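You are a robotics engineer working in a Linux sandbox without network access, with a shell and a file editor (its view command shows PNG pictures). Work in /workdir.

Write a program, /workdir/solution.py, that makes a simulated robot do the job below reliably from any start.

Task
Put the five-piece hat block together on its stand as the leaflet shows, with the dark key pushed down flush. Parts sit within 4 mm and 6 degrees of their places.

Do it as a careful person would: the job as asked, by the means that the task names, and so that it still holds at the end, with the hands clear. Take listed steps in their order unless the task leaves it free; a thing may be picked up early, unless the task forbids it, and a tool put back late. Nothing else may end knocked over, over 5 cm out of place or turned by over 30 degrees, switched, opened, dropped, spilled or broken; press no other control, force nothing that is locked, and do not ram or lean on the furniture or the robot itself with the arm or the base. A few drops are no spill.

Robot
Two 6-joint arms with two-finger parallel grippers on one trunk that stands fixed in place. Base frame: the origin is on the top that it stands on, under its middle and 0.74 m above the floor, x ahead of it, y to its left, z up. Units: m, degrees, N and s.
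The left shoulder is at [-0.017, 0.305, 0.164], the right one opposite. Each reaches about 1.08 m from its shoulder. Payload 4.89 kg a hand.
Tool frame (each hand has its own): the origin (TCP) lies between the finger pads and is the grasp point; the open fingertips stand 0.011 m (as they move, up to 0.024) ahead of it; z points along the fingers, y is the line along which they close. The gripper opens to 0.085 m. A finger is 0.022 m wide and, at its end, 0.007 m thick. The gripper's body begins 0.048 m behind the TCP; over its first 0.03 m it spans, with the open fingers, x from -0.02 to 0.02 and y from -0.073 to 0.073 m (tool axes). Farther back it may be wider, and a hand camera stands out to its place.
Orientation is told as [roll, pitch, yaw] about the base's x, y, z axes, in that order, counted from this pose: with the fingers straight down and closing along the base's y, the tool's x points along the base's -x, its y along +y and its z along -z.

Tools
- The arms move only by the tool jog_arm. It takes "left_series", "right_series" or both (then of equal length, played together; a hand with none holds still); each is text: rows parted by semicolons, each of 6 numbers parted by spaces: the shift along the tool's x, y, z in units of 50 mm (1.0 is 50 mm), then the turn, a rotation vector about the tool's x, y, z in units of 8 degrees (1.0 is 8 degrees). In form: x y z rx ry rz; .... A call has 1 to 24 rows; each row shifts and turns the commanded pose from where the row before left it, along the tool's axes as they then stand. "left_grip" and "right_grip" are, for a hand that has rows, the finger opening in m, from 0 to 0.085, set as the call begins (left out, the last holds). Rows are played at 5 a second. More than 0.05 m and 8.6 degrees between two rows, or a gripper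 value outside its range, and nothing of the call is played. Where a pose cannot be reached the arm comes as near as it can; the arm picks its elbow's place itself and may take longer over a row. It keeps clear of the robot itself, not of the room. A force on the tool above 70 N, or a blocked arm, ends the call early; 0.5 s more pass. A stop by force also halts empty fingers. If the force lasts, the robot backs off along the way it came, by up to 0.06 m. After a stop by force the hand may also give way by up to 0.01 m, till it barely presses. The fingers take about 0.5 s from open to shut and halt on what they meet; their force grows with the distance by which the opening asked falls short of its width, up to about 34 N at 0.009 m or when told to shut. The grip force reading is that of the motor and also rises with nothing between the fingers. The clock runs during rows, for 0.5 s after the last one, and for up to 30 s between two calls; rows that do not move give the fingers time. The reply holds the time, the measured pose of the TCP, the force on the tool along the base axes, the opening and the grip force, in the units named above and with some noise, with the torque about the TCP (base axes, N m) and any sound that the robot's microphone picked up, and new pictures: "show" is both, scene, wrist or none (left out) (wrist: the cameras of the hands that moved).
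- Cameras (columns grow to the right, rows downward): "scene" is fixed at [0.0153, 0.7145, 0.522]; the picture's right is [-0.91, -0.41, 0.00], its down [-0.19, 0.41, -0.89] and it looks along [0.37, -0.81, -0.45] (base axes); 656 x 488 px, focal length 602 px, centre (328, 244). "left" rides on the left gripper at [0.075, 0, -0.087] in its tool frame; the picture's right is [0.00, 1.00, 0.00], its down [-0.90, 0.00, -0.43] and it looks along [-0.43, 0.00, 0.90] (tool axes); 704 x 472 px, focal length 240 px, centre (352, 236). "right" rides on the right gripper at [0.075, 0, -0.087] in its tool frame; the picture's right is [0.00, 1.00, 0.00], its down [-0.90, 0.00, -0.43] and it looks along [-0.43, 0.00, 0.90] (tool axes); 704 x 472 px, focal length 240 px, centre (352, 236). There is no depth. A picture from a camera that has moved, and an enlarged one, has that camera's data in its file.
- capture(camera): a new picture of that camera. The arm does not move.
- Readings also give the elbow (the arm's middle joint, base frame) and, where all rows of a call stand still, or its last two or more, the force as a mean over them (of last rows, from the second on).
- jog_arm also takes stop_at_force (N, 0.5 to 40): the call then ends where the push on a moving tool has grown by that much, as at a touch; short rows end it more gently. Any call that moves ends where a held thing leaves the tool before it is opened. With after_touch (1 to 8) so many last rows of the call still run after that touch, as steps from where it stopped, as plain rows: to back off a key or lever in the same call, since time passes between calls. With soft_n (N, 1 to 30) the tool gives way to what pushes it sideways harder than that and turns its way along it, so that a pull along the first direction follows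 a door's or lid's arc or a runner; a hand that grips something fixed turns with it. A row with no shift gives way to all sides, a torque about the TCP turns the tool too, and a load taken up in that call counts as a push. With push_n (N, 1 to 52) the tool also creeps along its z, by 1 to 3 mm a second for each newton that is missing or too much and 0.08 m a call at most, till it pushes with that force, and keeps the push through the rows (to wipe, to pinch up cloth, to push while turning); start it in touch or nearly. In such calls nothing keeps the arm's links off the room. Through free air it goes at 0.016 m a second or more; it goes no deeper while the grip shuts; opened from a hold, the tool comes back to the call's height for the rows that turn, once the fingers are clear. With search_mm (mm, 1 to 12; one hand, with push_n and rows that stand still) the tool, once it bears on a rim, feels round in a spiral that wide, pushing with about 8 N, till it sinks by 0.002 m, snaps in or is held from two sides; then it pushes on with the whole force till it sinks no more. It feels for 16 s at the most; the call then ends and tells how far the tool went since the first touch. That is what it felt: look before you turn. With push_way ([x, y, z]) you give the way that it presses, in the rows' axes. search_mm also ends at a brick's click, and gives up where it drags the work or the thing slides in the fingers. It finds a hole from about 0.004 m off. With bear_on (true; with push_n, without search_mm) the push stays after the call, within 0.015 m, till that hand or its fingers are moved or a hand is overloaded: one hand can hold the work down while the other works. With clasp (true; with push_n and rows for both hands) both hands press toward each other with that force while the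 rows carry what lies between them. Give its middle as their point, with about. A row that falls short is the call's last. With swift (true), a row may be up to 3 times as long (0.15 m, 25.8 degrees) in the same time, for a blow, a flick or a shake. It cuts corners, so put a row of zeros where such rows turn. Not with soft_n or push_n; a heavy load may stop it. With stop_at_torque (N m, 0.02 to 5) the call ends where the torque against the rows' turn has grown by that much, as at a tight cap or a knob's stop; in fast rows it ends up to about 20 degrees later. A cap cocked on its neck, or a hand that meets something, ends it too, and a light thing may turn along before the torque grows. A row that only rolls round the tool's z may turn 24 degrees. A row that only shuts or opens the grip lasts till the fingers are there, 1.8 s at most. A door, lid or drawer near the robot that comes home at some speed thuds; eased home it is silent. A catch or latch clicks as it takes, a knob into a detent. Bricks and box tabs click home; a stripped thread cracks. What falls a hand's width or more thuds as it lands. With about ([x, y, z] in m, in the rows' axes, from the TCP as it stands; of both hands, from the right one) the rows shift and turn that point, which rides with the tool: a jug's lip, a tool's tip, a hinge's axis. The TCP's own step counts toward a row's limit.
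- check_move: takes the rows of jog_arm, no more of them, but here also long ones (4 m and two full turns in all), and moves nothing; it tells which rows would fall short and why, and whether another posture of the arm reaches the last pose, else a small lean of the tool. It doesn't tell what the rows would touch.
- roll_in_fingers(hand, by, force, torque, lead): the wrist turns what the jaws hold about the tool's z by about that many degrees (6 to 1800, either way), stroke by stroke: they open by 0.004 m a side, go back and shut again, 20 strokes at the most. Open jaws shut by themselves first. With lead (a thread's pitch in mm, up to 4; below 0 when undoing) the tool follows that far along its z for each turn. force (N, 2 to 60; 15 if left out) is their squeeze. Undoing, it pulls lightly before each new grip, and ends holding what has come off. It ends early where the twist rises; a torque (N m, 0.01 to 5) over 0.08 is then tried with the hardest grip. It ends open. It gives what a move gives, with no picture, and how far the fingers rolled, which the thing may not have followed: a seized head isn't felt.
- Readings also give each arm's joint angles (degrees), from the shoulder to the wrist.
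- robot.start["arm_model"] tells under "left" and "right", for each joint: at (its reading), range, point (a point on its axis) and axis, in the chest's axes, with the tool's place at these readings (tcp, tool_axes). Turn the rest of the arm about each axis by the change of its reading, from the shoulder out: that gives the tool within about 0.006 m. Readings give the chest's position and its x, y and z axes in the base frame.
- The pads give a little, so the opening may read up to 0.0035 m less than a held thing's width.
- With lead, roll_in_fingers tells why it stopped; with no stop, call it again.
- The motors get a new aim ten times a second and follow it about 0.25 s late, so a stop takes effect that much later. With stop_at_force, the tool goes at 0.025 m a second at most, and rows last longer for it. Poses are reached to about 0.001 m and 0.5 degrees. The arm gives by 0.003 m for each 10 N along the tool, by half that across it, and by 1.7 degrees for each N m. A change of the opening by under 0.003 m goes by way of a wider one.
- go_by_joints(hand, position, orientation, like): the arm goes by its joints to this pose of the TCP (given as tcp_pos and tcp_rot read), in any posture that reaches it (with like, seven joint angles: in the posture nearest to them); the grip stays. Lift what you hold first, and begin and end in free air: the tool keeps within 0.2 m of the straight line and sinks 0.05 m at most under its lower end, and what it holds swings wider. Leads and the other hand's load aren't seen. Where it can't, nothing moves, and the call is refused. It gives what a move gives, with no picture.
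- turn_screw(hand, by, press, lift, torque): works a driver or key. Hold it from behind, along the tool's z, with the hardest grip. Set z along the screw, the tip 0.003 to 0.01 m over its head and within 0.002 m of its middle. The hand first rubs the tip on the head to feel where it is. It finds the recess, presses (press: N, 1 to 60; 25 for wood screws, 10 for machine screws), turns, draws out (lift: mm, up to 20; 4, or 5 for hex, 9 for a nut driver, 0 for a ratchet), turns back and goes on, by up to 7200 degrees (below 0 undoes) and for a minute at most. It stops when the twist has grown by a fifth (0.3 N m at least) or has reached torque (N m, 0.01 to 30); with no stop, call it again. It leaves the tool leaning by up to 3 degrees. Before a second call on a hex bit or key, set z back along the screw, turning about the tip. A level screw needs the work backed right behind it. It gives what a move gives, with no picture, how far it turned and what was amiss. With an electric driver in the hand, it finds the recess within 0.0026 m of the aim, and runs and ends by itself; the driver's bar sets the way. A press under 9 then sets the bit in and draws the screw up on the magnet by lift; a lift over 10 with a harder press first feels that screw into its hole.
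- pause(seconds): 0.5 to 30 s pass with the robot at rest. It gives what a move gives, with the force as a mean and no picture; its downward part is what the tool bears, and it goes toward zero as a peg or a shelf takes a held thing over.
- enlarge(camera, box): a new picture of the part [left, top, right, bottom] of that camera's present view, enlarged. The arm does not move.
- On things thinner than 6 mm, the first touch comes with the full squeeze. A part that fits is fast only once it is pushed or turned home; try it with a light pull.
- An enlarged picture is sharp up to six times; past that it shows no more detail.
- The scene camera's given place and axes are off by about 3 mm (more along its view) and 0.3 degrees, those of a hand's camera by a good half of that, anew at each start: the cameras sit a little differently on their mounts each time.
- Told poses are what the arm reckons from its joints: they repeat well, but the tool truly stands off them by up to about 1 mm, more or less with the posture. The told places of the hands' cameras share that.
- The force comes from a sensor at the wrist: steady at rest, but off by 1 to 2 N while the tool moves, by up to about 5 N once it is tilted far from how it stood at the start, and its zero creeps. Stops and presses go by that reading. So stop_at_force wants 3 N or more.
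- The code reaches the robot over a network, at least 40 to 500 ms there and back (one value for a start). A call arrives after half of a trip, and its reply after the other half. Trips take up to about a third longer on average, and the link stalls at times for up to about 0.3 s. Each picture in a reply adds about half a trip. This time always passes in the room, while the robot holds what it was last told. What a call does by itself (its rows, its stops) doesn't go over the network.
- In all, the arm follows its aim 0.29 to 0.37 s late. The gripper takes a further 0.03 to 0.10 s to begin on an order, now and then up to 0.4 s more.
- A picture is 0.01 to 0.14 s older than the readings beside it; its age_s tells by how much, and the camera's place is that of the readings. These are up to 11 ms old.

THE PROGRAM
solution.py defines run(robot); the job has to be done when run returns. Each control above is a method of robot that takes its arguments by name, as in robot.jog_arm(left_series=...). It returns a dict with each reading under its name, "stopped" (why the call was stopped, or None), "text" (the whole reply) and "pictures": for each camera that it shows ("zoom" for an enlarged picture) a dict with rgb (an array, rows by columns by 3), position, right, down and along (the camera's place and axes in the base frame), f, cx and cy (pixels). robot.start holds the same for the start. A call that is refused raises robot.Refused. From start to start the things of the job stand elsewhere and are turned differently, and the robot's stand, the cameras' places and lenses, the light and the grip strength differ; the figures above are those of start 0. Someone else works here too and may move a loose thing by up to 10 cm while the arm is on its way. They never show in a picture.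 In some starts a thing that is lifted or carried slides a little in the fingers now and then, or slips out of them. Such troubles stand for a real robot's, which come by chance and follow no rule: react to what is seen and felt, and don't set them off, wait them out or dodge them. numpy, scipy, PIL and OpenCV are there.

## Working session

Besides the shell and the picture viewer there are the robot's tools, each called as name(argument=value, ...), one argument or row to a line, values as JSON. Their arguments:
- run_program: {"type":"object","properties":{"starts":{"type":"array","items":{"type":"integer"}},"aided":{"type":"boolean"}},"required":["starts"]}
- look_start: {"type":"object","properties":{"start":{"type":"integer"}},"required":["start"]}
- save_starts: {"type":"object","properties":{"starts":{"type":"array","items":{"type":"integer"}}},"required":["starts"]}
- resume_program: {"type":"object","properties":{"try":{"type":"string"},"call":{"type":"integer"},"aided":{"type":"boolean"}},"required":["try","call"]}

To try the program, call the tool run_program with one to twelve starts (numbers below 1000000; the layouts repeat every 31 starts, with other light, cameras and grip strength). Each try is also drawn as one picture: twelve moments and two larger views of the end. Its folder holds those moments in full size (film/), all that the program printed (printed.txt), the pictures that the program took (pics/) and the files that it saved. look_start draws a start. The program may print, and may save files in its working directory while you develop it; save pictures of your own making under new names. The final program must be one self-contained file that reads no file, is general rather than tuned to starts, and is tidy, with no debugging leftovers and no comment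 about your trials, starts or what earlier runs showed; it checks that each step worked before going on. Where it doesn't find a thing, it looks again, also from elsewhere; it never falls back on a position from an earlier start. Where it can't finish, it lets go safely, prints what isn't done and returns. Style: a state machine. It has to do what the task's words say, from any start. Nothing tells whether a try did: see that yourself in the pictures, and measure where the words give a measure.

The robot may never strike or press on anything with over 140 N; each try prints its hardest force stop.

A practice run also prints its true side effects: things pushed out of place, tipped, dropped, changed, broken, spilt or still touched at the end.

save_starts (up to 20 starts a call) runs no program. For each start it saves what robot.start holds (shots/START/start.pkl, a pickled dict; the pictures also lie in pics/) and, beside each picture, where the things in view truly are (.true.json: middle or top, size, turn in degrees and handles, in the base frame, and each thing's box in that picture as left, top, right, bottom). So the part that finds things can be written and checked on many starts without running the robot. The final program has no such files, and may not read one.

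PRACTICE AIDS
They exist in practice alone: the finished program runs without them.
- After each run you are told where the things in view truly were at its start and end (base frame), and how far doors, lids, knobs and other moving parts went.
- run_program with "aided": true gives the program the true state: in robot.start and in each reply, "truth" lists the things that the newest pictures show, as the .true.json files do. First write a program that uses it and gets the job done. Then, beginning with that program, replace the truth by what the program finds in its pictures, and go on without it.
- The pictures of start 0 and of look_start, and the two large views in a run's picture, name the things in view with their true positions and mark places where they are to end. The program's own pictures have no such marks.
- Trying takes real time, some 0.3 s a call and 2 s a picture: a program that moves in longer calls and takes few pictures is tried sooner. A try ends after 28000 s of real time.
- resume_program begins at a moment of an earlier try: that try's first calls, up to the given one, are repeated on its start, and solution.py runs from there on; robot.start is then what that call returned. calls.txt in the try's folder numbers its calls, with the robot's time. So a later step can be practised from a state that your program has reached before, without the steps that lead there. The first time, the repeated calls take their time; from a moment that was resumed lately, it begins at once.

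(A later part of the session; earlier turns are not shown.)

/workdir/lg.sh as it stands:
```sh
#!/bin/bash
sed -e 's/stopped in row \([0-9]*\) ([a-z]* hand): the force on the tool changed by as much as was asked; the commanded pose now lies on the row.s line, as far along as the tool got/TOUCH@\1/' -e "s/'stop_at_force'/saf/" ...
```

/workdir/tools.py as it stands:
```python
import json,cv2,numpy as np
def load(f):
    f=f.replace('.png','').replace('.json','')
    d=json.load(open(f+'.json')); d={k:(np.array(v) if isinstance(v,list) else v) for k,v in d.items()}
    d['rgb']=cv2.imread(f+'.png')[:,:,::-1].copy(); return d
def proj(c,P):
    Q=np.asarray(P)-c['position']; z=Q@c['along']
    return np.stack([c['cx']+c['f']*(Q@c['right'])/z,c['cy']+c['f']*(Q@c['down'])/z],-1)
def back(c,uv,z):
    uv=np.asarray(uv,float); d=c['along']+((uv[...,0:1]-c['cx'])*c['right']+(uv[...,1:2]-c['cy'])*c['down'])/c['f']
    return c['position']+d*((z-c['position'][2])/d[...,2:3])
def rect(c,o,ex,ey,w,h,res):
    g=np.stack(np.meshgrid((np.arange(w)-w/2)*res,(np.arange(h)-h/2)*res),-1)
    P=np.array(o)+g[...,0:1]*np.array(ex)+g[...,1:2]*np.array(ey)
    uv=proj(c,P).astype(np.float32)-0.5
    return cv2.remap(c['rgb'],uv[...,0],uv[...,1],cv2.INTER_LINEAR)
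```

```bash
cd /workdir; cat o1.txt; ./lg.sh 033_start150 | grep -n -B25 -A25 "did not get hold" | cut -c1-220
```

```text
seed 1 27 peg:l1 col:l1 sho:r1 sho:r~4 sho:r*12 sho:r1 lon:r1 lon:r2 key:l~4 key:l*9 key:r1 26s 394 calls
seed 1 6 peg:l3 col:l2 sho:r1 sho:r1 lon:r2 shove shove tip:r lon:r1 key:r1 16s 312 calls
seed 1 9 peg:l11 col:l1 sho:r1 sho:r2 lon:r2 lon:r2 key:r1 14s 278 calls
seed 1 22 peg:l~4 peg:r9 col:l1 sho:r1 sho:r2 lon:r2 lon:r2 key:r1 60s 302 calls
seed 1 24 peg:l11 col:l1 sho:r1 sho:r2 lon:r1 lon:r2 key:r1 94s 272 calls
seed 1 2 peg:l0 col:l1 sho:r1 sho:r1 lon:r2 lon:r2 key:l*13 key:l1 121s 291 calls
seed 1 15 peg:l1 col:l1 sho:r4 sho:r*11 sho:r1 lon:r2 lon:r2 key:r1 122s 302 calls
seed 1 20 peg:l12 col:l1 sho:r1 sho:r1 lon:r2 lon:r1 key:r1 45s 269 calls
seed 1 8 peg:l0 col:l1 sho:r7 sho:r11 lon:r2 lon:r1 key:r1 23s 267 calls
seed 1 14 peg:l1 col:l2 sho:r2 sho:r11 lon:r2 lon:r2 key:r7 40s 276 calls
seed 1 7 peg:l0 col:l1 sho:r0 sho:r2 lon:r1 lon:r2 key:r10 13s 271 calls
seed 1 4 peg:l2 col:l2 sho:l0 key:l*7 sho:l1 lon:r1 lon:r2 key:r1 49s 290 calls
seed 2 27 peg:l1 col:l1 sho:r1 sho:r~4 sho:r*10 sho:r1 lon:r1 lon:r2 key:l~4 key:r12 19s 367 calls
seed 2 6 peg:l3 col:l2 sho:r1 sho:r1 lon:r2 shove tip:r lon:r1 key:r1 11s 294 calls
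seed 2 9 peg:l9 col:l1 sho:r0 sho:r2 lon:r2 lon:r2 key:r1 10s 264 calls
seed 2 22 peg:l~4 peg:l11 col:l1 sho:r1 sho:r2 lon:r2 lon:r2 key:r1 27s 297 calls
seed 2 24 peg:l~3 peg:r9 col:l1 sho:r1 sho:r2 lon:r1 lon:r2 key:r1 24s 311 calls
seed 2 2 peg:l0 col:l1 sho:r1 sho:r1 lon:r1 lon:r2 key:l*13 key:r1 12s 297 calls
seed 2 15 peg:l1 col:l1 sho:r4 sho:r*11 sho:r1 lon:r2 lon:r2 key:r1 12s 300 calls
seed 2 20 peg:l9 col:l1 sho:r1 sho:r1 lon:r2 lon:r1 key:r1 10s 265 calls
seed 2 8 peg:l0 col:l1 sho:r8 sho:r11 lon:r2 lon:r1 key:r1 11s 271 calls
seed 2 14 peg:l1 col:l2 sho:r2 sho:r11 lon:r2 lon:r2 key:r7 12s 278 calls
seed 2 7 peg:l0 col:l1 sho:r1 sho:r2 lon:r1 lon:r2 key:r10 9s 269 calls
seed 2 4 peg:l2 col:l2 sho:l0 key:l*7 sho:l1 lon:r1 lon:r2 key:r1 43s 288 calls
seed 3 27 peg:l1 col:l1 sho:r1 sho:r~4 sho:r*9 sho:r1 lon:r1 lon:r2 key:l~4 key:r*12 key:r1 31s 401 calls
seed 3 6 peg:l3 col:l2 sho:r1 sho:r1 lon:r2 shove tip:r lon:r1 key:r1 12s 283 calls
seed 3 9 peg:l11 col:l1 sho:r0 sho:r2 lon:r2 lon:r2 key:r1 10s 270 calls
seed 3 22 peg:l~4 peg:l10 col:l1 sho:r1 sho:r2 lon:r2 lon:r2 key:r1 22s 297 calls
seed 3 24 peg:l11 col:l1 sho:r1 sho:r2 lon:r1 lon:r2 key:r1 9s 280 calls
seed 3 2 peg:l0 col:l1 sho:r1 sho:r1 lon:r1 lon:r2 key:r*13 key:r1 11s 290 calls
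seed 3 15 peg:l1 col:l1 sho:r4 sho:r*11 sho:l2 lon:r1 lon:r2 key:r1 10s 300 calls
seed 3 20 peg:l*4 peg:l1 col:l1 sho:r1 sho:r1 lon:r2 lon:r1 key:r1 21s 310 calls
seed 3 8 peg:l0 col:l1 sho:r7 sho:r11 lon:r3 lon:r1 key:r1 8s 267 calls
seed 3 14 peg:l1 col:l2 sho:r2 sho:r11 lon:r2 lon:r2 key:r7 9s 283 calls
seed 3 7 peg:l0 col:l1 sho:r0 sho:r2 lon:r1 lon:r2 key:r10 8s 268 calls
seed 3 4 peg:l2 col:l2 sho:l0 key:l*7 sho:l1 lon:r1 lon:r2 key:r1 36s 286 calls
50- play left 3 {} grip 0.085 -> None tcp [333.2 53.7 127.7] miss [0.1 0. 0. ] F [-0.1 0.4 1.2] w 0.085
51- fit#6 [19, 20]
52- stand q0.77/3.01 (332.1 52.1 0.1|0.0 0.0 -0.3) d [-0.3 0.4 0. ] [ 0. -0. -0.4]
53- peg q0.55/0.16 (332.4 52.9 5.8|-0.3 0.0 -150.2) d [-0.1 0.5 -0.2] [-0. 0. -0.2]
54- confirm#7 [] sta0.72/11.2 col0.59/4.1 col0.47/4.7 peg0.48/3.3
55- at call 97
56-== choose real 584s cpu 79s
57- plan left collar 1 ('seat', '(400.6 261.0 37.3|178.9 1.0 -153.8)', '(332.1 52.1 24.1|0.0 0.0 -0.3)', 'cost 1.1', 0.038) 0.1s
58-== prepare real 584s cpu 79s
59- fit#8 [22, 23]
60- collar q0.58/3.07 (351.6 336.0 9.4|-0.2 -0.3 0.1) d [ 1. -0.9 2. ] [-1.6 0. 0.4]
61- fit#9 [22, 23]
62- collar q0.58/3.09 (351.0 336.2 8.0|-0.0 -0.0 0.1) d [-0.6 0.2 0. ] [-0. -0. -0.]
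63- confirm#10 [] sta0.55/9.4 pie0.49/3.2 col0.82/7.6 col0.47/13.3 sho0.59/2.7 peg0.36/3.1
64- plan left collar 1 ('seat', '(401.7 261.0 39.4|180.0 -0.0 26.5)', '(332.1 52.1 24.1|0.0 0.0 -0.3)', 'cost 0.7', 0.038) 0.1s
65-== approach real 602s cpu 80s
66- play left 3 {} grip 0.038 -> None tcp [261.2 302.5 180.8] miss [0. 0. 0.] F [-0.5 0.3 0.3] w 0.0384
67- fit#11 [25]
68- collar q0.62/1.16 (350.7 334.2 8.4|0.3 0.0 -0.2) d [-0.4 -2.1 0.4] [ 0.3 0. -0.3]
69- at call 115
70-== take real 612s cpu 80s
71- play left 12 {saf: 6} -> None tcp [401.3 259.6 39.9] miss [0.3 1.1 0.5] F [0.5 0.5 0.9] w 0.0384
72- play left 1 {} grip 0.016 -> None tcp [400.9 258.2 38.7] miss [ 0.1 0. -1. ] F [1.1 0.4 0.7] w 0.0163
73- play left 3 {} grip 0.000 -> None tcp [400.9 258.3 39.8] miss [0. 0.1 1.1] F [0.3 0.1 0.3] w 0.0
74- play left 3 {} grip 0.038 -> None tcp [400.9 258.3 39.7] miss [ 0. 0. -0.1] F [0.8 0.2 0.3] w 0.0381
75:!! Setback: the fingers did not get hold of the collar
76- at call 123
77-== recover real 623s cpu 80s
78- play left 3 {} grip 0.085 -> None tcp [400.7 260.8 108.7] miss [0. 0. 0.] F [0.9 0.4 0. ] w 0.085
79-== review real 625s cpu 80s
80- confirm#12 ['collar'] lea0.90/2.8 sta0.59/46.1 lon0.57/11.7 lon0.66/19.9 pie0.77/19.5 col0.61/22.3 col0.06/35.4 sho0.66/18.8 sho0.63/23.7 key0.56/38.7 peg0.48/12.5
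81-!! The collar is not where it was.
82-== find real 657s cpu 82s
83- search collar 4 (311.3 371.9 10.5|0.7 -0.4 0.1) [311. 372. 22.] m0.44 1.2s
84- at call 152
85-== choose real 684s cpu 85s
86- plan left collar 1 ('seat', '(398.6 328.2 41.9|179.9 0.8 -123.7)', '(332.1 52.1 24.1|0.0 0.0 -0.3)', 'cost 1.3', 0.026000000000000002) 0.1s
87-== prepare real 684s cpu 85s
88- fit#13 [34, 35]
89- collar q0.60/2.88 (310.3 369.9 9.4|-0.0 -0.1 1.3) d [-0.9 -1.8 -1. ] [-0.7 0.3 1.2]
90- plan left collar 1 ('seat', '(411.3 372.3 41.0|-179.9 -0.0 -88.7)', '(332.1 52.1 24.1|0.0 0.0 -0.3)', 'cost 1.2', 0.038) 0.1s
91-== approach real 706s cpu 86s
92- play left 3 {} grip 0.038 -> None tcp [304.2 471.3 179.9] miss [ 0. 0. -0.1] F [-0.2 0.5 0.9] w 0.0381
93- fit#14 [36]
94- collar q0.65/1.19 (309.5 370.5 9.6|0.4 -0.1 1.2) d [-0.8 0.5 0.2] [ 0.5 0. -0.1]
95- at call 168
96-== take real 716s cpu 86s
97- play left 12 {saf: 6} -> None tcp [411. 371.5 40.5] miss [ 0.6 -0.9 -0.7] F [1.3 0.1 0.3] w 0.0381
98- play left 1 {} grip 0.016 -> None tcp [410.6 372.4 41.6] miss [ 0. 0. -0.1] F [ 0.9 0.3 -0.5] w 0.016
99- play left 3 {} grip 0.000 -> None tcp [410.6 372.4 41.7] miss [0. 0. 0.1] F [ 0.3 -0.4 0.2] w 0.0131
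100-== carry real 727s cpu 86s
```

View /workdir/runs/033_start150/film.png

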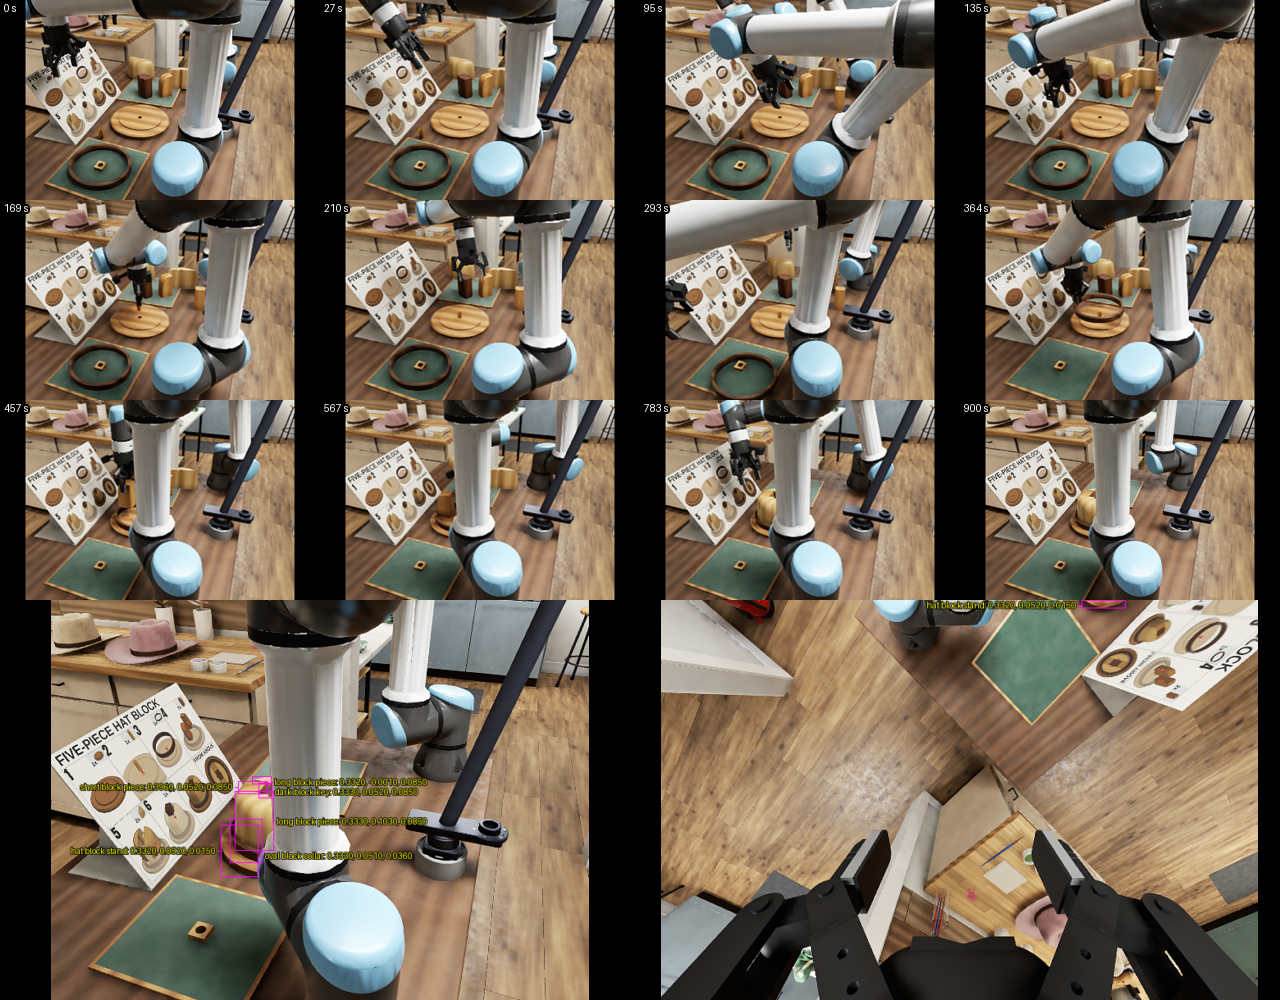

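```bash
cd /workdir && for s in 151 128 130 134 140 141 142 145 147 149 150 153; do echo "#### $s"; ./lg.sh 033_start$s | grep -E "^!!|sound|SLID|TIP|shove|search.*None|fell short|^ call" | cut -c1-170; done; cat meas.py | head -50
```

```text
#### 151
!! The collar is not where it was.
!! The hat block is together.
#### 128
!! The hat block is together.
#### 130
== shove real 1143s cpu 97s
TIP right 1 5 [[0.99994, -0.00018, 0.01093, 0.3612], [0.01093, 0.00414, -0.99993, -0.37191], [0.00014, 0.99999, 0.00414, -0.02007], [0.0, 0.0, 0.0, 1.0]]
!! The hat block is together.
#### 134
!! The hat block is together.
#### 140
!! The hat block is together.
#### 141
 call 227 joints [ 13.1 15.8 59.5 69.7 81.9 -123. ]
!! Setback: the right arm was stopped on its way: stopped in row 8 (right hand): the held thing left the tool; the commanded pose is now the measured one
!! The short piece is not where it was.
 SLID [ 3.2 -0. 12.2] [-0. -1.9 -0.2] 0.3s
!! The hat block is together.
#### 142
 call 178 joints [ -2.4 -8.3 118.4 110.2 90. 50.9]
!! Setback: the right arm was stopped on its way: stopped in row 9 (right hand): the held thing left the tool; the commanded pose is now the measured one
!! The short piece is not where it was.
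!! The collar is not where it was.
 SLID [ 0.1 -0.8 20.1] [-1. -0. -0.1] 0.3s
!! The hat block is together.
#### 145
 SLID [ 1. 0.2 28.2] [ 0.2 -0.1 -0.4] 0.5s
!! The hat block is together.
#### 147
 SLID [5.8 0.1 9. ] [ 0.2 -3.7 -0.2] 0.3s
!! The hat block is together.
#### 149
 search short piece 9 None 5.7s
!! The hat block is together.
#### 150
!! Setback: the fingers did not get hold of the collar
!! The collar is not where it was.
!! The hat block is together.
#### 153
!! Setback: the peg slipped out
 call 70 joints [ 31.1 -1.4 131.5 130.2 90. -149.9]
!! The peg is not where it was.
!! Setback: the long piece slipped out
!! The long piece is not where it was.
!! The hat block is together.
from tools import *
from scipy.optimize import least_squares
from scipy.spatial.transform import Rotation as Rot
from scipy.ndimage import map_coordinates
def adj(c,m):
    c=dict(c); A=np.stack([c['right'],c['down'],c['along']],1)
    c['position']=c['position']+A@m[:3]*1e-3; A=A@Rot.from_rotvec(np.radians(m[3:])).as_matrix()
    c['right'],c['down'],c['along']=A.T; return c
def search(c,uv,n,R):
    if 'lg' not in c: c['lg']=cv2.GaussianBlur(np.log(c['rgb'].astype(np.float32)+12),(0,0),0.8)
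    s=np.arange(-R-1,R+1.01,0.5); t=np.stack([-n[:,1],n[:,0]],1)
    pr=0
    for k in(-1.5,0,1.5):
        g=(uv+k*t)[:,None]+s[None,:,None]*n[:,None]-0.5
        pr=pr+cv2.remap(c['lg'],g[...,0].astype(np.float32),g[...,1].astype(np.float32),cv2.INTER_LINEAR,borderMode=cv2.BORDER_REPLICATE)/3
    pr=np.exp(pr)
    g=np.linalg.norm(pr[:,2:]-pr[:,:-2],axis=2)/np.sqrt(pr[:,1:-1].mean(2)); s=s[1:-1]
    pk=np.zeros_like(g); pk[:,1:-1]=g[:,1:-1]*(g[:,1:-1]>=g[:,2:])*(g[:,1:-1]>g[:,:-2])
    w=np.minimum(pk,1.0)*np.exp(-0.5*(s/(R*0.6))**2); k=w.argmax(1).clip(1,len(s)-2); i=np.arange(len(k))
    a,b,cc=g[i,k-1],g[i,k],g[i,k+1]; off=0.25*(a-cc)/np.minimum(a-2*b+cc,-1e-6)
    ok=(pk[i,k]>0.25)&(uv[:,0]>R)&(uv[:,0]<c['rgb'].shape[1]-R)&(uv[:,1]>R)&(uv[:,1]<c['rgb'].shape[0]-R)
    return s[k]+off.clip(-.5,.5),ok
def fit(cams,model,x0,names,Rs=(8,5,3,2,2),sig=None,out='v/m.png',cols=3):
    x=np.r_[np.array(x0,float),np.zeros(6)]; k=len(x0)
    for R in Rs:
        obs=[]
        for c in cams:
            search(c,np.ones((1,2)),np.array([[1.,0]]),2)
            cc=adj(c,x[k:]); P,T,V=model(x[:k],cc['position'])
            uv=proj(cc,P); t=proj(cc,P+T*1e-4)-uv; t/=np.linalg.norm(t,axis=1)[:,None]+1e-12; n=np.stack([-t[:,1],t[:,0]],1)
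            d,ok=search(c,uv,n,R); obs.append((uv+d[:,None]*n,n,ok&V))
        def res(y):
            r=[]
            for c,(q,n,ok) in zip(cams,obs):
                cc=adj(c,y[k:]); P,T,V=model(y[:k],cc['position']); r.append(((proj(cc,P)-q)*n).sum(1)[ok])
            r.append(np.repeat(y[k:]/np.array([1.,1.,1.,.1,.1,.1])*0.1,60)); r.append((y[:k]-np.array(x0))*0.02)
            return np.concatenate(r)
        s=least_squares(res,x,loss='cauchy',f_scale=R/4,diff_step=None); x=s.x
    print('rms',np.median(abs(s.fun)),len(s.fun)); print({n:round(float(v),2) for n,v in zip(names,x)},x[k:].round(2))
    ims=[]
    for c in cams:
        cc=adj(c,x[k:]); P,T,V=model(x[:k],cc['position']); im=c['rgb'][:,:,::-1].copy()
        for u in proj(cc,P)[V]:
            if abs(u).max()<2000: cv2.circle(im,(int((u[0]-.5)*8),int((u[1]-.5)*8)),6,(255,255,0),-1,cv2.LINE_AA,3)
        ims.append(cv2.resize(im,(704,472)))
    while len(ims)%cols: ims.append(ims[0]*0)
    cv2.imwrite(out,np.vstack([np.hstack(ims[i:i+cols]) for i in range(0,len(ims),cols)]))
    return x
def ell(cx,cy,yaw,a,b,z,n=120):
    t=np.linspace(0,2*np.pi,n,endpoint=False); R=Rot.from_euler('z',yaw,degrees=True).as_matrix()
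```

```bash
cd /workdir && ./lg.sh 033_start142 | sed -n '/held thing left/,$p' | head -150 | cut -c1-200
```

```text
 play right 23 {} -> stopped in row 9 (right hand): the held thing left the tool; the commanded pose is now the measured one tcp [ 472.3 -302.8 208. ] miss [ 92.8 -267.3 3.4] F [-0.4 -0.5 -0.2] w 0.0
 call 178 joints [ -2.4 -8.3 118.4 110.2 90. 50.9]
!! Setback: the right arm was stopped on its way: stopped in row 9 (right hand): the held thing left the tool; the commanded pose is now the measured one
 at call 178
== recover real 702s cpu 75s
!! The short piece is not where it was.
 play right 3 {} grip 0.012 -> None tcp [ 472.2 -303.1 207.9] miss [0. 0. 0.] F [-0.2 0.3 0. ] w 0.012
 play right 3 {} grip 0.085 -> None tcp [ 472. -303.4 277.8] miss [ 0.1 0. -0.1] F [ 0. -0.3 -0.2] w 0.085
== review real 707s cpu 75s
 confirm#19 ['collar'] lea0.88/4.0 sta0.45/28.0 lon0.61/19.2 lon0.66/23.4 pie0.58/16.0 col0.57/21.9 col0.28/41.5 sho0.70/13.4 key0.52/27.1 peg0.47/12.8
!! The collar is not where it was.
== find real 729s cpu 76s
 search collar 4 (322.6 -29.2 21.9|2.2 1.0 0.4) [323. -30. 34.] m0.35 1.4s
 search collar 3 (323.6 -30.2 23.6|1.8 1.2 -0.5) [324. -31. 36.] m0.41 1.1s
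 search short piece 4 (446.6 -320.4 9.8|0.0 -0.0 -67.7) [ 471. -379. 65.] m0.49 1.4s
== check real 780s cpu 82s
 play right 3 {} grip 0.085 -> None tcp [ 310.9 -154.4 210.7] miss [0. 0. 0.] F [-1.3 -1.3 0.9] w 0.085
 fit#20 [46, 47]
 stand q0.52/2.57 (323.3 -30.7 0.1|-0.0 -0.0 -5.3) d [-3.8 3.7 0.1] [-0. -0. -3.9]
 peg q0.37/0.15 (323.2 -31.7 5.8|0.3 -0.1 -90.8) d [-3.6 2.9 -0. ] [ 0. -0.1 -0. ]
 collar q0.54/2.37 (323.3 -29.9 22.6|0.7 1.2 -3.0) d [-0.3 0.6 -1. ] [-1.2 0. -2.5]
 at call 232
== choose real 794s cpu 83s
 plan right short piece 2 ('seat', '(468.6 -374.0 104.1|180.0 0.0 112.3)', '(323.3 -30.7 30.1|-0.0 -0.0 -5.3)', 'cost 0.7', 0.069) 0.1s
== prepare real 794s cpu 83s
 fit#21 [48, 49]
 short q0.87/0.53 (443.7 -323.7 8.5|-0.3 0.1 -67.5) d [-2.5 -3.2 -1.5] [0. 0.3 0.1]
 plan right short piece 2 ('seat', '(466.3 -377.3 102.6|-179.7 -0.1 112.5)', '(323.3 -30.7 30.1|-0.0 -0.0 -5.3)', 'cost 0.7', 0.069) 0.1s
== approach real 807s cpu 84s
 play right 3 {} grip 0.069 -> None tcp [ 593.3 -383.7 66.6] miss [0. 0. 0.] F [ 0.4 -3.7 2.9] w 0.0692
 fit#22 [50]
 short q0.86/0.25 (443.9 -321.6 8.3|-0.1 0.1 -67.8) d [-0.2 1.8 -0.2] [ 0.1 -0.1 -0.2]
 at call 248
== take real 817s cpu 84s
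 play right 12 {saf: 6} -> None tcp [ 466.2 -374.6 101.8] miss [ 0.1 0.9 -0.6] F [ 0.1 -0.6 0. ] w 0.0692
 play right 1 {} grip 0.047 -> None tcp [ 466.6 -375.5 102.4] miss [-0.1 0. -0.1] F [ 0.3 -0.4 -0.3] w 0.0471
 play right 3 {} grip 0.000 -> None tcp [ 466.1 -375.2 102.7] miss [-0.5 0.3 0.3] F [ 0. -0.6 -0.3] w 0.0431
== carry real 827s cpu 84s
 at call 258
== put real 835s cpu 84s
 fit#23 [51]
 short q0.64/0.24 (319.8 -30.2 78.7|0.1 -0.9 -5.1) d [ 0.4 -0.1 -0.5] [-0.2 -0.6 0.1]
 stand q0.52/2.16 (324.0 -33.9 0.1|-0.0 -0.0 -2.3) d [ 0.7 -3.1 -0. ] [0. 0. 3.]
 play right 4 {saf: 6} -> None tcp [376.9 -36.3 151.1] miss [ 0.2 -0.3 -0.1] F [ 0.1 -0.7 -0.6] w 0.0431
 fit#24 [52]
 short q0.64/0.24 (318.6 -34.1 56.8|0.1 0.4 -2.2) d [-0. -0.1 0.2] [-0. 0.2 0.3]
 stand q0.54/2.06 (323.9 -34.3 0.1|-0.0 -0.0 -1.7) d [-0.1 -0.4 -0. ] [0. 0. 0.6]
 play right 1 {saf: 8} -> None tcp [376. -35.6 150.3] miss [-0.5 0.2 -0.7] F [ 0.2 -1.1 -1. ] w 0.0431
 play right 6 {saf: 8} -> None tcp [378. -35.5 128.7] miss [0.5 0.3 0.7] F [ 0.2 -0.7 -1.3] w 0.0431
 play right 2 {saf: 8} -> None tcp [382. -35.9 128.1] miss [0.2 0. 0.1] F [ 0.3 -0.8 -1.4] w 0.0431
 play right 6 {saf: 6, 'soft_n': 4} -> TOUCH@5 tcp [381.7 -35.9 124.7] miss [-0.2 -0.2 7.8] F [ 0.4 -0.8 0.8] w 0.0431
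== release real 858s cpu 85s
 play right 3 {} grip 0.055 -> None tcp [381.7 -35.9 124.7] miss [0. 0. 0.] F [ 0.6 -0.4 0.2] w 0.0557
== check real 860s cpu 85s
 play right 3 {} grip 0.085 -> None tcp [382.3 -36.2 194.5] miss [ 0. 0. -0.1] F [ 0.3 -0.3 -0.3] w 0.085
 fit#25 [53, 54]
 stand q0.67/2.23 (323.8 -33.6 0.0|-0.0 -0.0 -1.3) d [-0.1 0.8 -0. ] [-0. 0. 0.4]
 peg q0.57/0.10 (323.4 -34.0 5.8|0.3 -0.1 -87.4) d [-0.5 1.3 -0. ] [-0. -0. -0.1]
 collar q0.62/1.74 (325.1 -33.7 23.3|0.2 0.1 -1.4) d [ 1. -0.1 0.7] [-0.5 -1.1 -2. ]
 short q0.78/0.58 (325.4 -35.0 30.1|-0.2 -0.1 -1.5) d [ 1.2 -0.2 0.1] [-0. 0. 0.2]
 confirm#26 [] sta0.64/7.1 col0.57/4.7 col0.38/7.0 sho0.68/5.2
 at call 290
== choose real 878s cpu 85s
 plan right short piece 1 ('seat', '(218.1 -269.3 103.3|-179.6 -9.6 -179.5)', '(323.8 -33.5 30.0|0.0 0.0 178.7)', 'cost 3.3', 0.069) 0.1s
== prepare real 878s cpu 86s
 fit#27 [56, 57]
 short q0.84/0.74 (156.1 -270.3 7.5|-0.1 -0.3 0.6) d [-2.1 0. -1.5] [ 0.2 0.1 -0. ]
 confirm#28 [] sta0.37/3.5 lon0.56/5.0 pie0.55/3.2 sho0.73/6.2 key0.63/10.7
 plan right short piece 1 ('seat', '(218.5 -269.4 101.2|-179.8 -19.7 -179.5)', '(323.8 -33.5 30.0|0.0 0.0 178.7)', 'cost 3.6', 0.069) 0.1s
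== approach real 897s cpu 86s
 play right 3 {} grip 0.069 -> None tcp [ 141.8 -183.8 107.7] miss [ 0. 0. -0.1] F [ 0.5 0. -0.3] w 0.0692
 fit#29 [59]
 short q0.82/0.18 (153.3 -270.6 7.8|-0.2 -0.1 0.7) d [-2.6 -0.2 0.1] [-0. 0.2 0.1]
 at call 307
== take real 906s cpu 86s
 play right 12 {saf: 6} -> None tcp [ 216.4 -269.3 101.5] miss [0.4 0.3 0.2] F [ 0.4 -2.4 0.9] w 0.0692
 play right 1 {} grip 0.047 -> None tcp [ 216.2 -269.1 100.3] miss [-0.1 0. 0. ] F [ 0. -1.6 1. ] w 0.0471
 play right 3 {} grip 0.000 -> None tcp [ 216.3 -269.1 100.4] miss [0.1 0. 0.1] F [ 0.4 -2.4 0.9] w 0.0431
== carry real 915s cpu 86s
 at call 319
== put real 934s cpu 87s
 fit#30 [60]
 short q0.74/0.21 (332.4 -32.4 78.2|-0.2 3.3 179.1) d [ 0.1 0.1 -6. ] [-0.1 -3.2 0.3]
 stand q0.62/1.98 (324.1 -31.8 0.0|-0.0 -0.0 -1.5) d [0.2 1.8 0. ] [ 0. -0. -0.2]
 play right 4 {saf: 6} -> None tcp [268.2 -31.1 153.9] miss [-0.1 -0.2 -0.6] F [ 0.1 -0.5 -1.1] w 0.0431
 fit#31 [61]
 short q0.74/0.21 (329.2 -32.1 55.8|0.2 0.1 178.7) d [0.2 0.1 0.1] [ 0. -0.1 0.1]
 stand q0.59/1.98 (324.2 -31.7 0.0|-0.0 -0.0 -1.5) d [ 0.1 0. -0. ] [ 0. -0. -0.]
 play right 1 {saf: 8} -> None tcp [268.1 -31.1 154. ] miss [-0.1 -0.2 -0.3] F [ 0. -0.5 -1.2] w 0.0431
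 play right 6 {saf: 8} -> None tcp [267.4 -31.5 131.4] miss [ 0.2 -0.6 0.1] F [-0.2 -0.2 -0.8] w 0.0431
 play right 2 {saf: 8} -> None tcp [262.9 -29.6 132.1] miss [-0. 1.2 0.8] F [ 1.4 -0.1 -1.2] w 0.0431
 play right 6 {saf: 6, 'soft_n': 4} -> TOUCH@5 tcp [262.8 -30.2 128.1] miss [-0.1 0.4 8.2] F [-0.4 -0.2 0.7] w 0.0431
== release real 959s cpu 88s
 play right 3 {} grip 0.055 -> None tcp [262.8 -30.2 128.1] miss [0. 0. 0.] F [-0.6 -0.1 -0.1] w 0.0557
== check real 962s cpu 88s
 play right 3 {} grip 0.085 -> None tcp [242.8 -30.4 194.8] miss [0.1 0.1 0. ] F [-0.4 0. -0.7] w 0.085
 fit#32 [62, 63]
 stand q0.68/1.63 (324.6 -31.8 0.0|0.0 -0.0 -1.8) d [ 0.5 -0.1 0. ] [ 0. 0. -0.3]
 peg q0.45/0.13 (324.3 -32.1 5.7|0.4 -0.1 -87.6) d [ 0.5 0.1 -0.1] [-0. -0. -0.]
 collar q0.62/1.21 (324.4 -32.1 23.1|-0.0 -0.1 -2.0) d [-1.1 -0.2 -0.2] [-0.3 -0.2 -0.4]
 short q0.72/0.67 (325.2 -32.2 29.8|-0.1 -0.2 -2.3) d [-0.6 0.3 -0.2] [ 0. -0.1 -0.6]
 short q0.72/0.54 (324.6 -30.6 29.6|-0.1 -0.0 178.7) d [0.6 0. 0. ] [-0.1 0.4 -0.1]
 confirm#33 [] sta0.61/6.2 lon0.60/3.3 pie0.53/3.2 col0.74/3.4 col0.52/5.3 sho0.62/4.8 sho0.65/5.4 key0.55/5.0 peg0.24/2.8
 at call 352
== choose real 984s cpu 88s
 plan right long piece 2 ('seat', '(312.0 -463.3 92.0|-179.6 -0.2 98.5)', '(324.6 -31.8 30.0|-0.0 0.0 178.2)', 'cost 2.0', 0.082) 0.1s
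== prepare real 984s cpu 88s
 fit#34 [65, 66]
 long p q0.79/1.07 (359.6 -456.6 7.2|-0.1 -0.1 98.9) d [-1.6 -1.3 -2. ] [ 0. -0.5 0.4]
 confirm#35 [] lon0.73/3.8 lon0.62/6.2 pie0.71/6.1 sho0.51/5.6 key0.55/9.7 peg0.22/2.0
 plan right long piece 2 ('seat', '(310.1 -464.6 90.1|179.9 -0.1 98.9)', '(324.6 -31.8 30.0|-0.0 0.0 178.2)', 'cost 2.1', 0.082) 0.1s
== approach real 998s cpu 89s
 play right 3 {} grip 0.082 -> None tcp [ 266.5 -487.5 206.1] miss [0. 0. 0.] F [ 0.5 -0.6 0.3] w 0.0825
 fit#36 [68]
 long p q0.77/0.40 (356.7 -456.0 6.8|0.3 -0.3 98.8) d [-2.5 0.6 -0. ] [ 0.1 0.4 -0.1]
 at call 366
== take real 1007s cpu 89s
 play right 12 {saf: 6} -> None tcp [ 307.3 -464. 90.9] miss [-0.5 0. 0.9] F [-0.2 -0.9 -0.1] w 0.0825
 play right 1 {} grip 0.060 -> None tcp [ 307.5 -463.9 90. ] miss [ 0.1 0. -0.1] F [ 0. -0.5 0.1] w 0.0604
 play right 3 {} grip 0.000 -> None tcp [ 307.8 -463.9 90.3] miss [0.3 0. 0.3] F [-0.4 0.2 2.7] w 0.0557
== carry real 1016s cpu 89s
 at call 377
== put real 1027s cpu 89s
 SLID [ 0.1 -0.8 20.1] [-1. -0. -0.1] 0.3s
 fit#37 [69]
 long p q0.63/0.34 (323.6 -56.4 59.0|-0.9 0.0 178.4) d [ 0.1 -0.3 -2.1] [-0.1 -0.2 -0.1]
 stand q0.64/1.19 (322.2 -31.6 0.0|0.0 -0.0 -1.7) d [-2.4 0.2 -0. ] [0. 0. 0.1]
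 play right 4 {saf: 6} -> None tcp [321.2 -88.3 161.2] miss [ 0.7 -0.2 -0.2] F [-0.1 -1. -3.3] w 0.0511
 fit#38 [70]
 long p q0.66/0.35 (323.0 -40.1 56.0|0.1 0.2 178.4) d [-0.1 -0.2 0. ] [-0.2 0. -0. ]
 stand q0.66/1.39 (322.1 -31.7 0.0|0.0 -0.0 -1.7) d [-0.1 -0.1 -0. ] [0. 0. 0.]
 play right 1 {saf: 8} -> None tcp [320.2 -88.1 161.3] miss [-0.4 0.1 -0.1] F [ 0. -0.5 -3.4] w 0.0511
 play right 3 {saf: 8} -> None tcp [320.1 -80.7 156.2] miss [-0.7 -0.1 -0.2] F [ 0.7 -1.4 -3.3] w 0.0511
 play right 15 {saf: 6, 'soft_n': 4} -> TOUCH@14 tcp [320.4 -80.1 134.6] miss [ 0.3 -0.2 7.1] F [ 0.2 -0.8 -2. ] w 0.0511
== release real 1047s cpu 91s
 play right 3 {} grip 0.063 -> None tcp [320.4 -80.1 134.6] miss [0. 0. 0.] F [ 0.1 -0.8 0.1] w 0.0629
== check real 1050s cpu 91s
 play right 3 {} grip 0.085 -> None tcp [320.8 -78.6 204.7] miss [ 0.1 -0.1 0.1] F [ 0.3 -0.2 0.2] w 0.085
 fit#39 [71, 72]
 stand q0.61/1.74 (322.5 -31.5 -0.0|0.0 -0.0 -1.9) d [ 0.4 0.2 -0. ] [-0. 0. -0.3]
 peg q0.42/0.15 (322.2 -32.0 5.7|0.4 -0.1 -87.2) d [0.4 0. 0. ] [0. 0. 0.3]
 collar q0.65/1.34 (322.3 -31.7 23.6|0.0 0.1 -1.6) d [0.5 0.3 0.5] [0.1 0.2 0.3]
 short q0.66/0.58 (323.2 -31.5 29.7|0.1 -0.2 -1.4) d [ 0.5 1.3 -0.1] [ 0.2 -0. 0.7]
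 short q0.80/0.52 (322.6 -30.8 29.9|-0.0 -0.1 178.3) d [0.6 0.3 0.4] [-0.1 0.1 -0.5]
 long p q0.68/0.66 (322.0 -31.3 30.1|0.0 0.1 178.3) d [ 0.1 0.5 -0.1] [ 0.1 -0. -0.1]
 confirm#40 [] sta0.50/6.4 lon0.61/5.0 lon0.57/3.3 col0.45/5.3 sho0.54/5.3 sho0.67/5.5 key0.48/4.2 peg0.28/3.3
 at call 403
== choose real 1064s cpu 91s
 plan right long piece 1 ('seat', '(323.0 -200.5 93.0|179.7 0.2 179.5)', '(322.5 -31.5 30.0|0.0 -0.0 -1.9)', 'cost 0.6', 0.082) 0.1s
== prepare real 1064s cpu 91s
```

View /workdir/runs/033_start142/film.png

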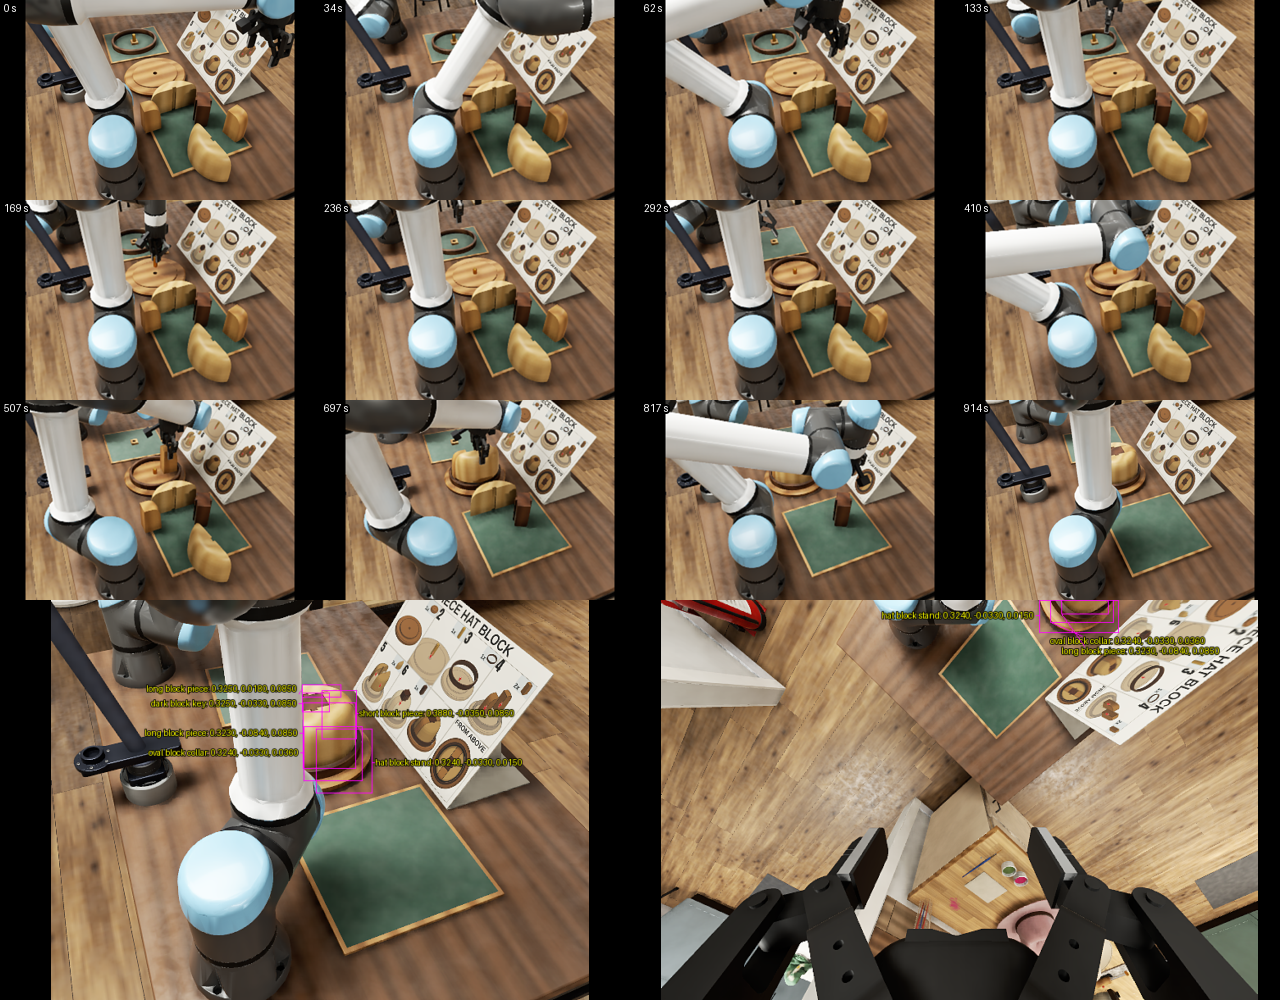

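```bash
cd /workdir; ./lg.sh 033_start142 | sed -n '1,/held thing left/p' | grep -vE "play|at call" | cut -c1-200; cat t17.py; cat t16.py | head -40
```

```text
== find real 0s cpu 1s
 search leaflet 9 (601.3 -61.1 0.0|-0.0 -0.0 0.3) [584. -61. 133.] m0.50 4.1s
 search stand 9 (327.9 -33.8 0.0|0.0 -0.0 -1.9) [328. -34. 15.] m0.46 4.1s
 search long piece 9 (360.8 -455.7 8.7|0.4 -0.2 98.5) [ 311. -463. 64.] m0.51 5.6s
 search long piece 9 (322.9 -250.1 9.8|0.3 -0.2 -0.5) [ 323. -199. 65.] m0.50 5.7s
 search piece board 9 (351.2 -335.5 -0.1|-0.0 -0.0 0.1) [ 351. -336. 4.] m0.51 3.4s
 search collar board 9 (326.0 233.9 -0.1|-0.0 -0.0 -4.6) [326. 234. 4.] m0.64 3.5s
 search collar 9 (325.4 232.0 7.1|1.3 -0.6 -5.4) [325. 232. 19.] m0.45 3.8s
 search short piece 9 (449.3 -345.6 8.1|-0.2 -0.5 -74.5) [ 466. -406. 64.] m0.53 5.3s
 search short piece 9 (158.3 -270.6 8.9|-0.4 -0.4 0.6) [ 221. -270. 64.] m0.45 5.2s
 search key 9 (389.4 -310.9 4.4|0.0 0.4 62.8) [ 390. -311. 59.] m0.45 4.2s
 search peg 9 (328.4 228.4 1.4|5.9 5.1 17.5) [331. 227. 25.] m0.24 3.0s
 search peg 13 (325.8 231.2 8.3|0.5 -0.4 -9.6) [326. 231. 32.] m0.43 4.2s
== choose real 470s cpu 66s
 plan left peg 12 ('seat', '(325.3 230.8 59.7|-180.0 0.7 -136.4)', '(327.9 -33.8 6.0|0.0 -0.0 -1.9)', 'cost 1.0', 0.041999999999999996) 0.5s
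== prepare real 471s cpu 66s
 fit#0 [13, 14]
 peg q0.69/0.17 (326.6 233.3 7.9|-0.2 0.1 43.2) d [ 1. 2.3 -0.5] [-0.7 0.4 -0.4]
 fit#1 [13, 14]
 peg q0.69/0.17 (326.5 233.5 8.0|-0.0 -0.0 40.8) d [-0.1 0.2 -0. ] [-0. -0. -2.4]
 confirm#2 [] col0.66/5.2 col0.50/8.5 peg0.54/3.8
 plan left peg 12 ('seat', '(326.5 233.5 59.4|-180.0 -0.0 -107.4)', '(327.9 -33.8 6.0|0.0 0.0 -91.9)', 'cost 0.7', 0.041999999999999996) 0.5s
== approach real 497s cpu 68s
 fit#3 [16]
 peg q0.60/0.08 (324.9 233.7 7.9|0.0 -0.1 -47.3) d [-1.7 0.2 -0.1] [-0.1 -0.1 0. ]
== take real 506s cpu 68s
== carry real 517s cpu 68s
== put real 523s cpu 68s
 fit#4 [17]
 peg q0.47/0.07 (329.2 -33.7 64.6|0.7 0.3 -91.7) d [ 0.3 0.2 -0.8] [ 0.5 -0.7 -0. ]
 stand q0.78/1.24 (327.2 -32.9 0.0|0.0 -0.0 -1.8) d [-0.6 0.8 -0. ] [-0. -0. 0.1]
 fit#5 [18]
 peg q0.47/0.07 (327.2 -32.4 38.2|-0.6 -0.5 -91.7) d [ 0.1 0.1 -0.2] [-0.5 0.6 -0. ]
 stand q0.80/1.07 (327.3 -32.5 0.0|0.0 -0.0 -1.7) d [ 0.1 0.4 -0. ] [-0. -0. 0.1]
== release real 546s cpu 70s
== check real 549s cpu 70s
 fit#6 [19, 20]
 stand q0.77/2.94 (327.9 -32.9 0.0|0.0 -0.0 -1.8) d [ 0.6 -0.4 0. ] [-0. -0. -0.1]
 peg q0.55/0.15 (327.2 -32.8 6.0|0.2 -0.1 -91.5) d [ 0.2 0.3 -0. ] [ 0. -0. 0.2]
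 confirm#7 [] lea0.79/2.3 sta0.60/10.5 lon0.64/2.8 col0.75/3.3 col0.48/3.7 peg0.50/3.2
== choose real 568s cpu 70s
 plan left collar 1 ('seat', '(316.8 144.7 36.5|178.7 0.6 174.6)', '(327.9 -32.9 24.0|0.0 -0.0 -1.8)', 'cost 0.9', 0.038) 0.1s
== prepare real 569s cpu 70s
 fit#8 [22, 23]
 collar q0.61/2.85 (326.4 230.9 7.8|-0.1 -0.4 -4.5) d [ 1.1 -0.9 0.7] [-1.4 0.4 0.9]
 fit#9 [22, 23]
 collar q0.61/2.85 (325.9 231.2 8.0|-0.0 -0.0 -4.5) d [-0.5 0.3 -0. ] [-0. -0. 0.1]
 confirm#10 [] sta0.57/7.6 col0.78/6.6 col0.50/11.7
 plan left collar 1 ('seat', '(319.1 144.4 39.4|-180.0 0.0 175.5)', '(327.9 -32.9 24.0|0.0 -0.0 -1.8)', 'cost 0.5', 0.038) 0.1s
== approach real 587s cpu 71s
 fit#11 [25]
 collar q0.66/1.03 (326.4 232.2 7.8|0.4 -0.6 -5.2) d [ 0.4 1. -0.2] [ 0.3 -0.7 -0.7]
== take real 596s cpu 71s
== carry real 606s cpu 71s
== put real 611s cpu 71s
 fit#12 [26]
 collar q0.68/0.75 (328.4 -32.8 74.3|0.3 0.6 -2.4) d [0.8 0.2 0.1] [ 0.3 0.8 -0.5]
 stand q0.76/0.80 (327.1 -34.4 0.0|0.0 -0.0 -1.6) d [-0.8 -1.5 -0. ] [-0. -0. 0.2]
 fit#13 [27]
 collar q0.70/0.75 (328.3 -33.8 40.6|0.1 0.3 -2.3) d [ 0.3 0.1 -0.1] [ 0.1 0. -0.3]
 stand q0.74/0.51 (327.6 -33.9 -0.0|0.0 -0.0 -1.5) d [ 0.5 0.5 -0. ] [ 0. -0. 0.1]
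== release real 633s cpu 73s
== check real 636s cpu 73s
 fit#14 [28, 29]
 stand q0.71/2.41 (327.2 -34.5 0.0|-0.0 -0.0 -1.4) d [-0.5 -0.6 0. ] [-0. -0. 0.1]
 peg q0.57/0.15 (326.7 -34.6 5.8|0.2 -0.1 -90.8) d [-0.2 -0.8 -0.2] [ 0. -0. 0.3]
 collar q0.66/2.53 (328.5 -34.3 23.8|0.1 -0.1 -1.4) d [ 0.1 -0.8 -0.2] [-0.2 -0.3 0.2]
 confirm#15 [] sta0.60/7.0 lon0.47/4.2 pie0.46/2.6 col0.51/9.0 sho0.60/4.1 peg0.46/3.2
== choose real 654s cpu 73s
 plan right short piece 2 ('seat', '(465.0 -400.5 102.9|-179.8 0.5 105.5)', '(327.1 -34.5 30.0|-0.0 -0.0 -1.4)', 'cost 0.8', 0.069) 0.1s
== prepare real 654s cpu 73s
 fit#16 [31, 32]
 short q0.80/0.59 (444.7 -347.2 7.2|-0.1 -0.1 -73.9) d [-4. -1.8 -1.3] [ 0.4 -0.1 0.6]
 confirm#17 [] pie0.45/2.4 sho0.62/4.7 key0.68/2.6
 plan right short piece 2 ('seat', '(460.9 -402.6 101.6|-179.9 0.1 106.1)', '(327.1 -34.5 30.0|-0.0 -0.0 -1.4)', 'cost 0.7', 0.069) 0.1s
== approach real 679s cpu 74s
 fit#18 [34]
 short q0.87/0.22 (444.3 -344.5 7.6|-0.1 0.1 -74.0) d [-0.4 2.4 0.1] [ 0.3 0.1 -0.1]
== take real 688s cpu 74s
== carry real 697s cpu 74s
from ds import *
import sys
run=sys.argv[1]; ks=list(map(int,sys.argv[2:]))
V=views(run,ks); ims=[cv2.resize(v.rgb,(600,420))[...,::-1] for v in V]
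while len(ims)%2: ims.append(ims[0]*0)
cv2.imwrite('v/m.png',np.vstack([np.hstack(ims[i:i+2]) for i in range(0,len(ims),2)]))
import pickle,re,numpy as np,collections
from lib import *
out=pickle.load(open('runs/025_start64/self2.pkl','rb'))
print(collections.Counter(re.sub(r'.*\(row \d+: ([^;)]*).*',r'\1',o[2].replace('\n',' '))[:80] for o in out))
hb=hand_balls(0.085)
def gaps(hand,q,oq):
    m=Kinematics(hand); o=Kinematics([h for h in HANDS if h!=hand][0])
    T=m.tool(q)[0]; H=carried_balls(T,hb)[0]
    R,U,O=(b[0] for b in m.body(q,True)); oR,oU,oO=(b[0] for b in o.body(oq,True))
    A={'hand':H[:-2],'cam':H[-2:],'fore':O[:9],'w1':O[9:14],'w2':O[14:18],'w3':O[18:],'up':U}
    B={'root':R,'upper':U[:12],'mast':MAST,'oroot':oR,'oupper':oU,'oouter':oO}
    d={a+'-'+b:ball_gap(A[a],B[b],0.2)*1000 for a in A for b in B if not (a in('up','fore') and b=='upper') and (a,b)!=('up','root')}
    d['hand-fore']=ball_gap(H,O[:9],0.2)*1000
    return d
if __name__=='__main__':
  for hand,J,text,oq in out:
    m=re.search(r'\(row (\d+): ([^;)]*); short by ([\d.]+)',text)
    if m:
        k=int(m[1])-1; d=gaps(hand,J[k],oq)
        print(hand[0],k,m[2][-8:],m[3],J[k].round(),'o%.0f'%oq[0],(Kinematics(hand).tool(J[k])[0,:3,3]*1000).round(),' '.join('%s %.0f'%x for x in sorted(d.items(),key=lambda x:x[1])[:4]))
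```

```bash
cd /workdir && cp -r src src_033 && python3 -c "import black" ; python3 -c "import pyflakes"; python3 -c "import pycodestyle"; for n in 100 110 120 130; do echo $n $(awk -v n=$n 'length>n' lib.py | wc -l); done; awk 'length>120 {print FILENAME":"FNR": "length}' src/*.py | tr '\n' ' '
```

```text
100 200
110 120
120 52
130 16
src/b_shapes.py:80: 123 src/b_shapes.py:143: 131 src/b_shapes.py:147: 123 src/c_arm.py:42: 123 src/c_arm.py:69: 123 src/e_find.py:35: 124 src/e_find.py:40: 125 src/e_find.py:43: 129 src/e_find.py:44: 141 src/e_find.py:69: 129 src/e_find.py:83: 132 src/e_find.py:138: 124 src/e_find.py:142: 135 src/e_find.py:143: 129 src/e_find.py:159: 134 src/e_find.py:160: 130 src/e_find.py:175: 128 src/e_find.py:187: 131 src/e_find.py:207: 135 src/e_find.py:213: 135 src/e_find.py:226: 123 src/e_find.py:255: 129 src/f_cell.py:54: 124 src/f_cell.py:156: 121 src/f_cell.py:195: 127 src/f_cell.py:207: 138 src/f_cell.py:209: 126 src/f_cell.py:293: 131 src/f_cell.py:307: 128 src/f_cell.py:320: 128 src/g_plan.py:8: 122 src/g_plan.py:17: 125 src/g_plan.py:24: 127 src/g_plan.py:84: 124 src/g_plan.py:85: 125 src/g_plan.py:133: 143 src/g_plan.py:134: 125 src/g_plan.py:247: 128 src/g_plan.py:273: 138 src/g_plan.py:301: 148 src/g_plan.py:320: 128 src/g_plan.py:347: 130 src/g_plan.py:361: 123 src/h_job.py:21: 136 src/h_job.py:68: 126 src/h_job.py:91: 125 src/h_job.py:133: 130 src/h_job.py:144: 134 src/h_job.py:168: 134 src/h_job.py:183: 130 src/h_job.py:189: 121 src/h_job.py:515: 125 Traceback (most recent call last):
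  File "<string>", line 1, in <module>
    import black
ModuleNotFoundError: No module named 'black'
Traceback (most recent call last):
  File "<string>", line 1, in <module>
    import pyflakes
ModuleNotFoundError: No module named 'pyflakes'
Traceback (most recent call last):
  File "<string>", line 1, in <module>
    import pycodestyle
ModuleNotFoundError: No module named 'pycodestyle'
```

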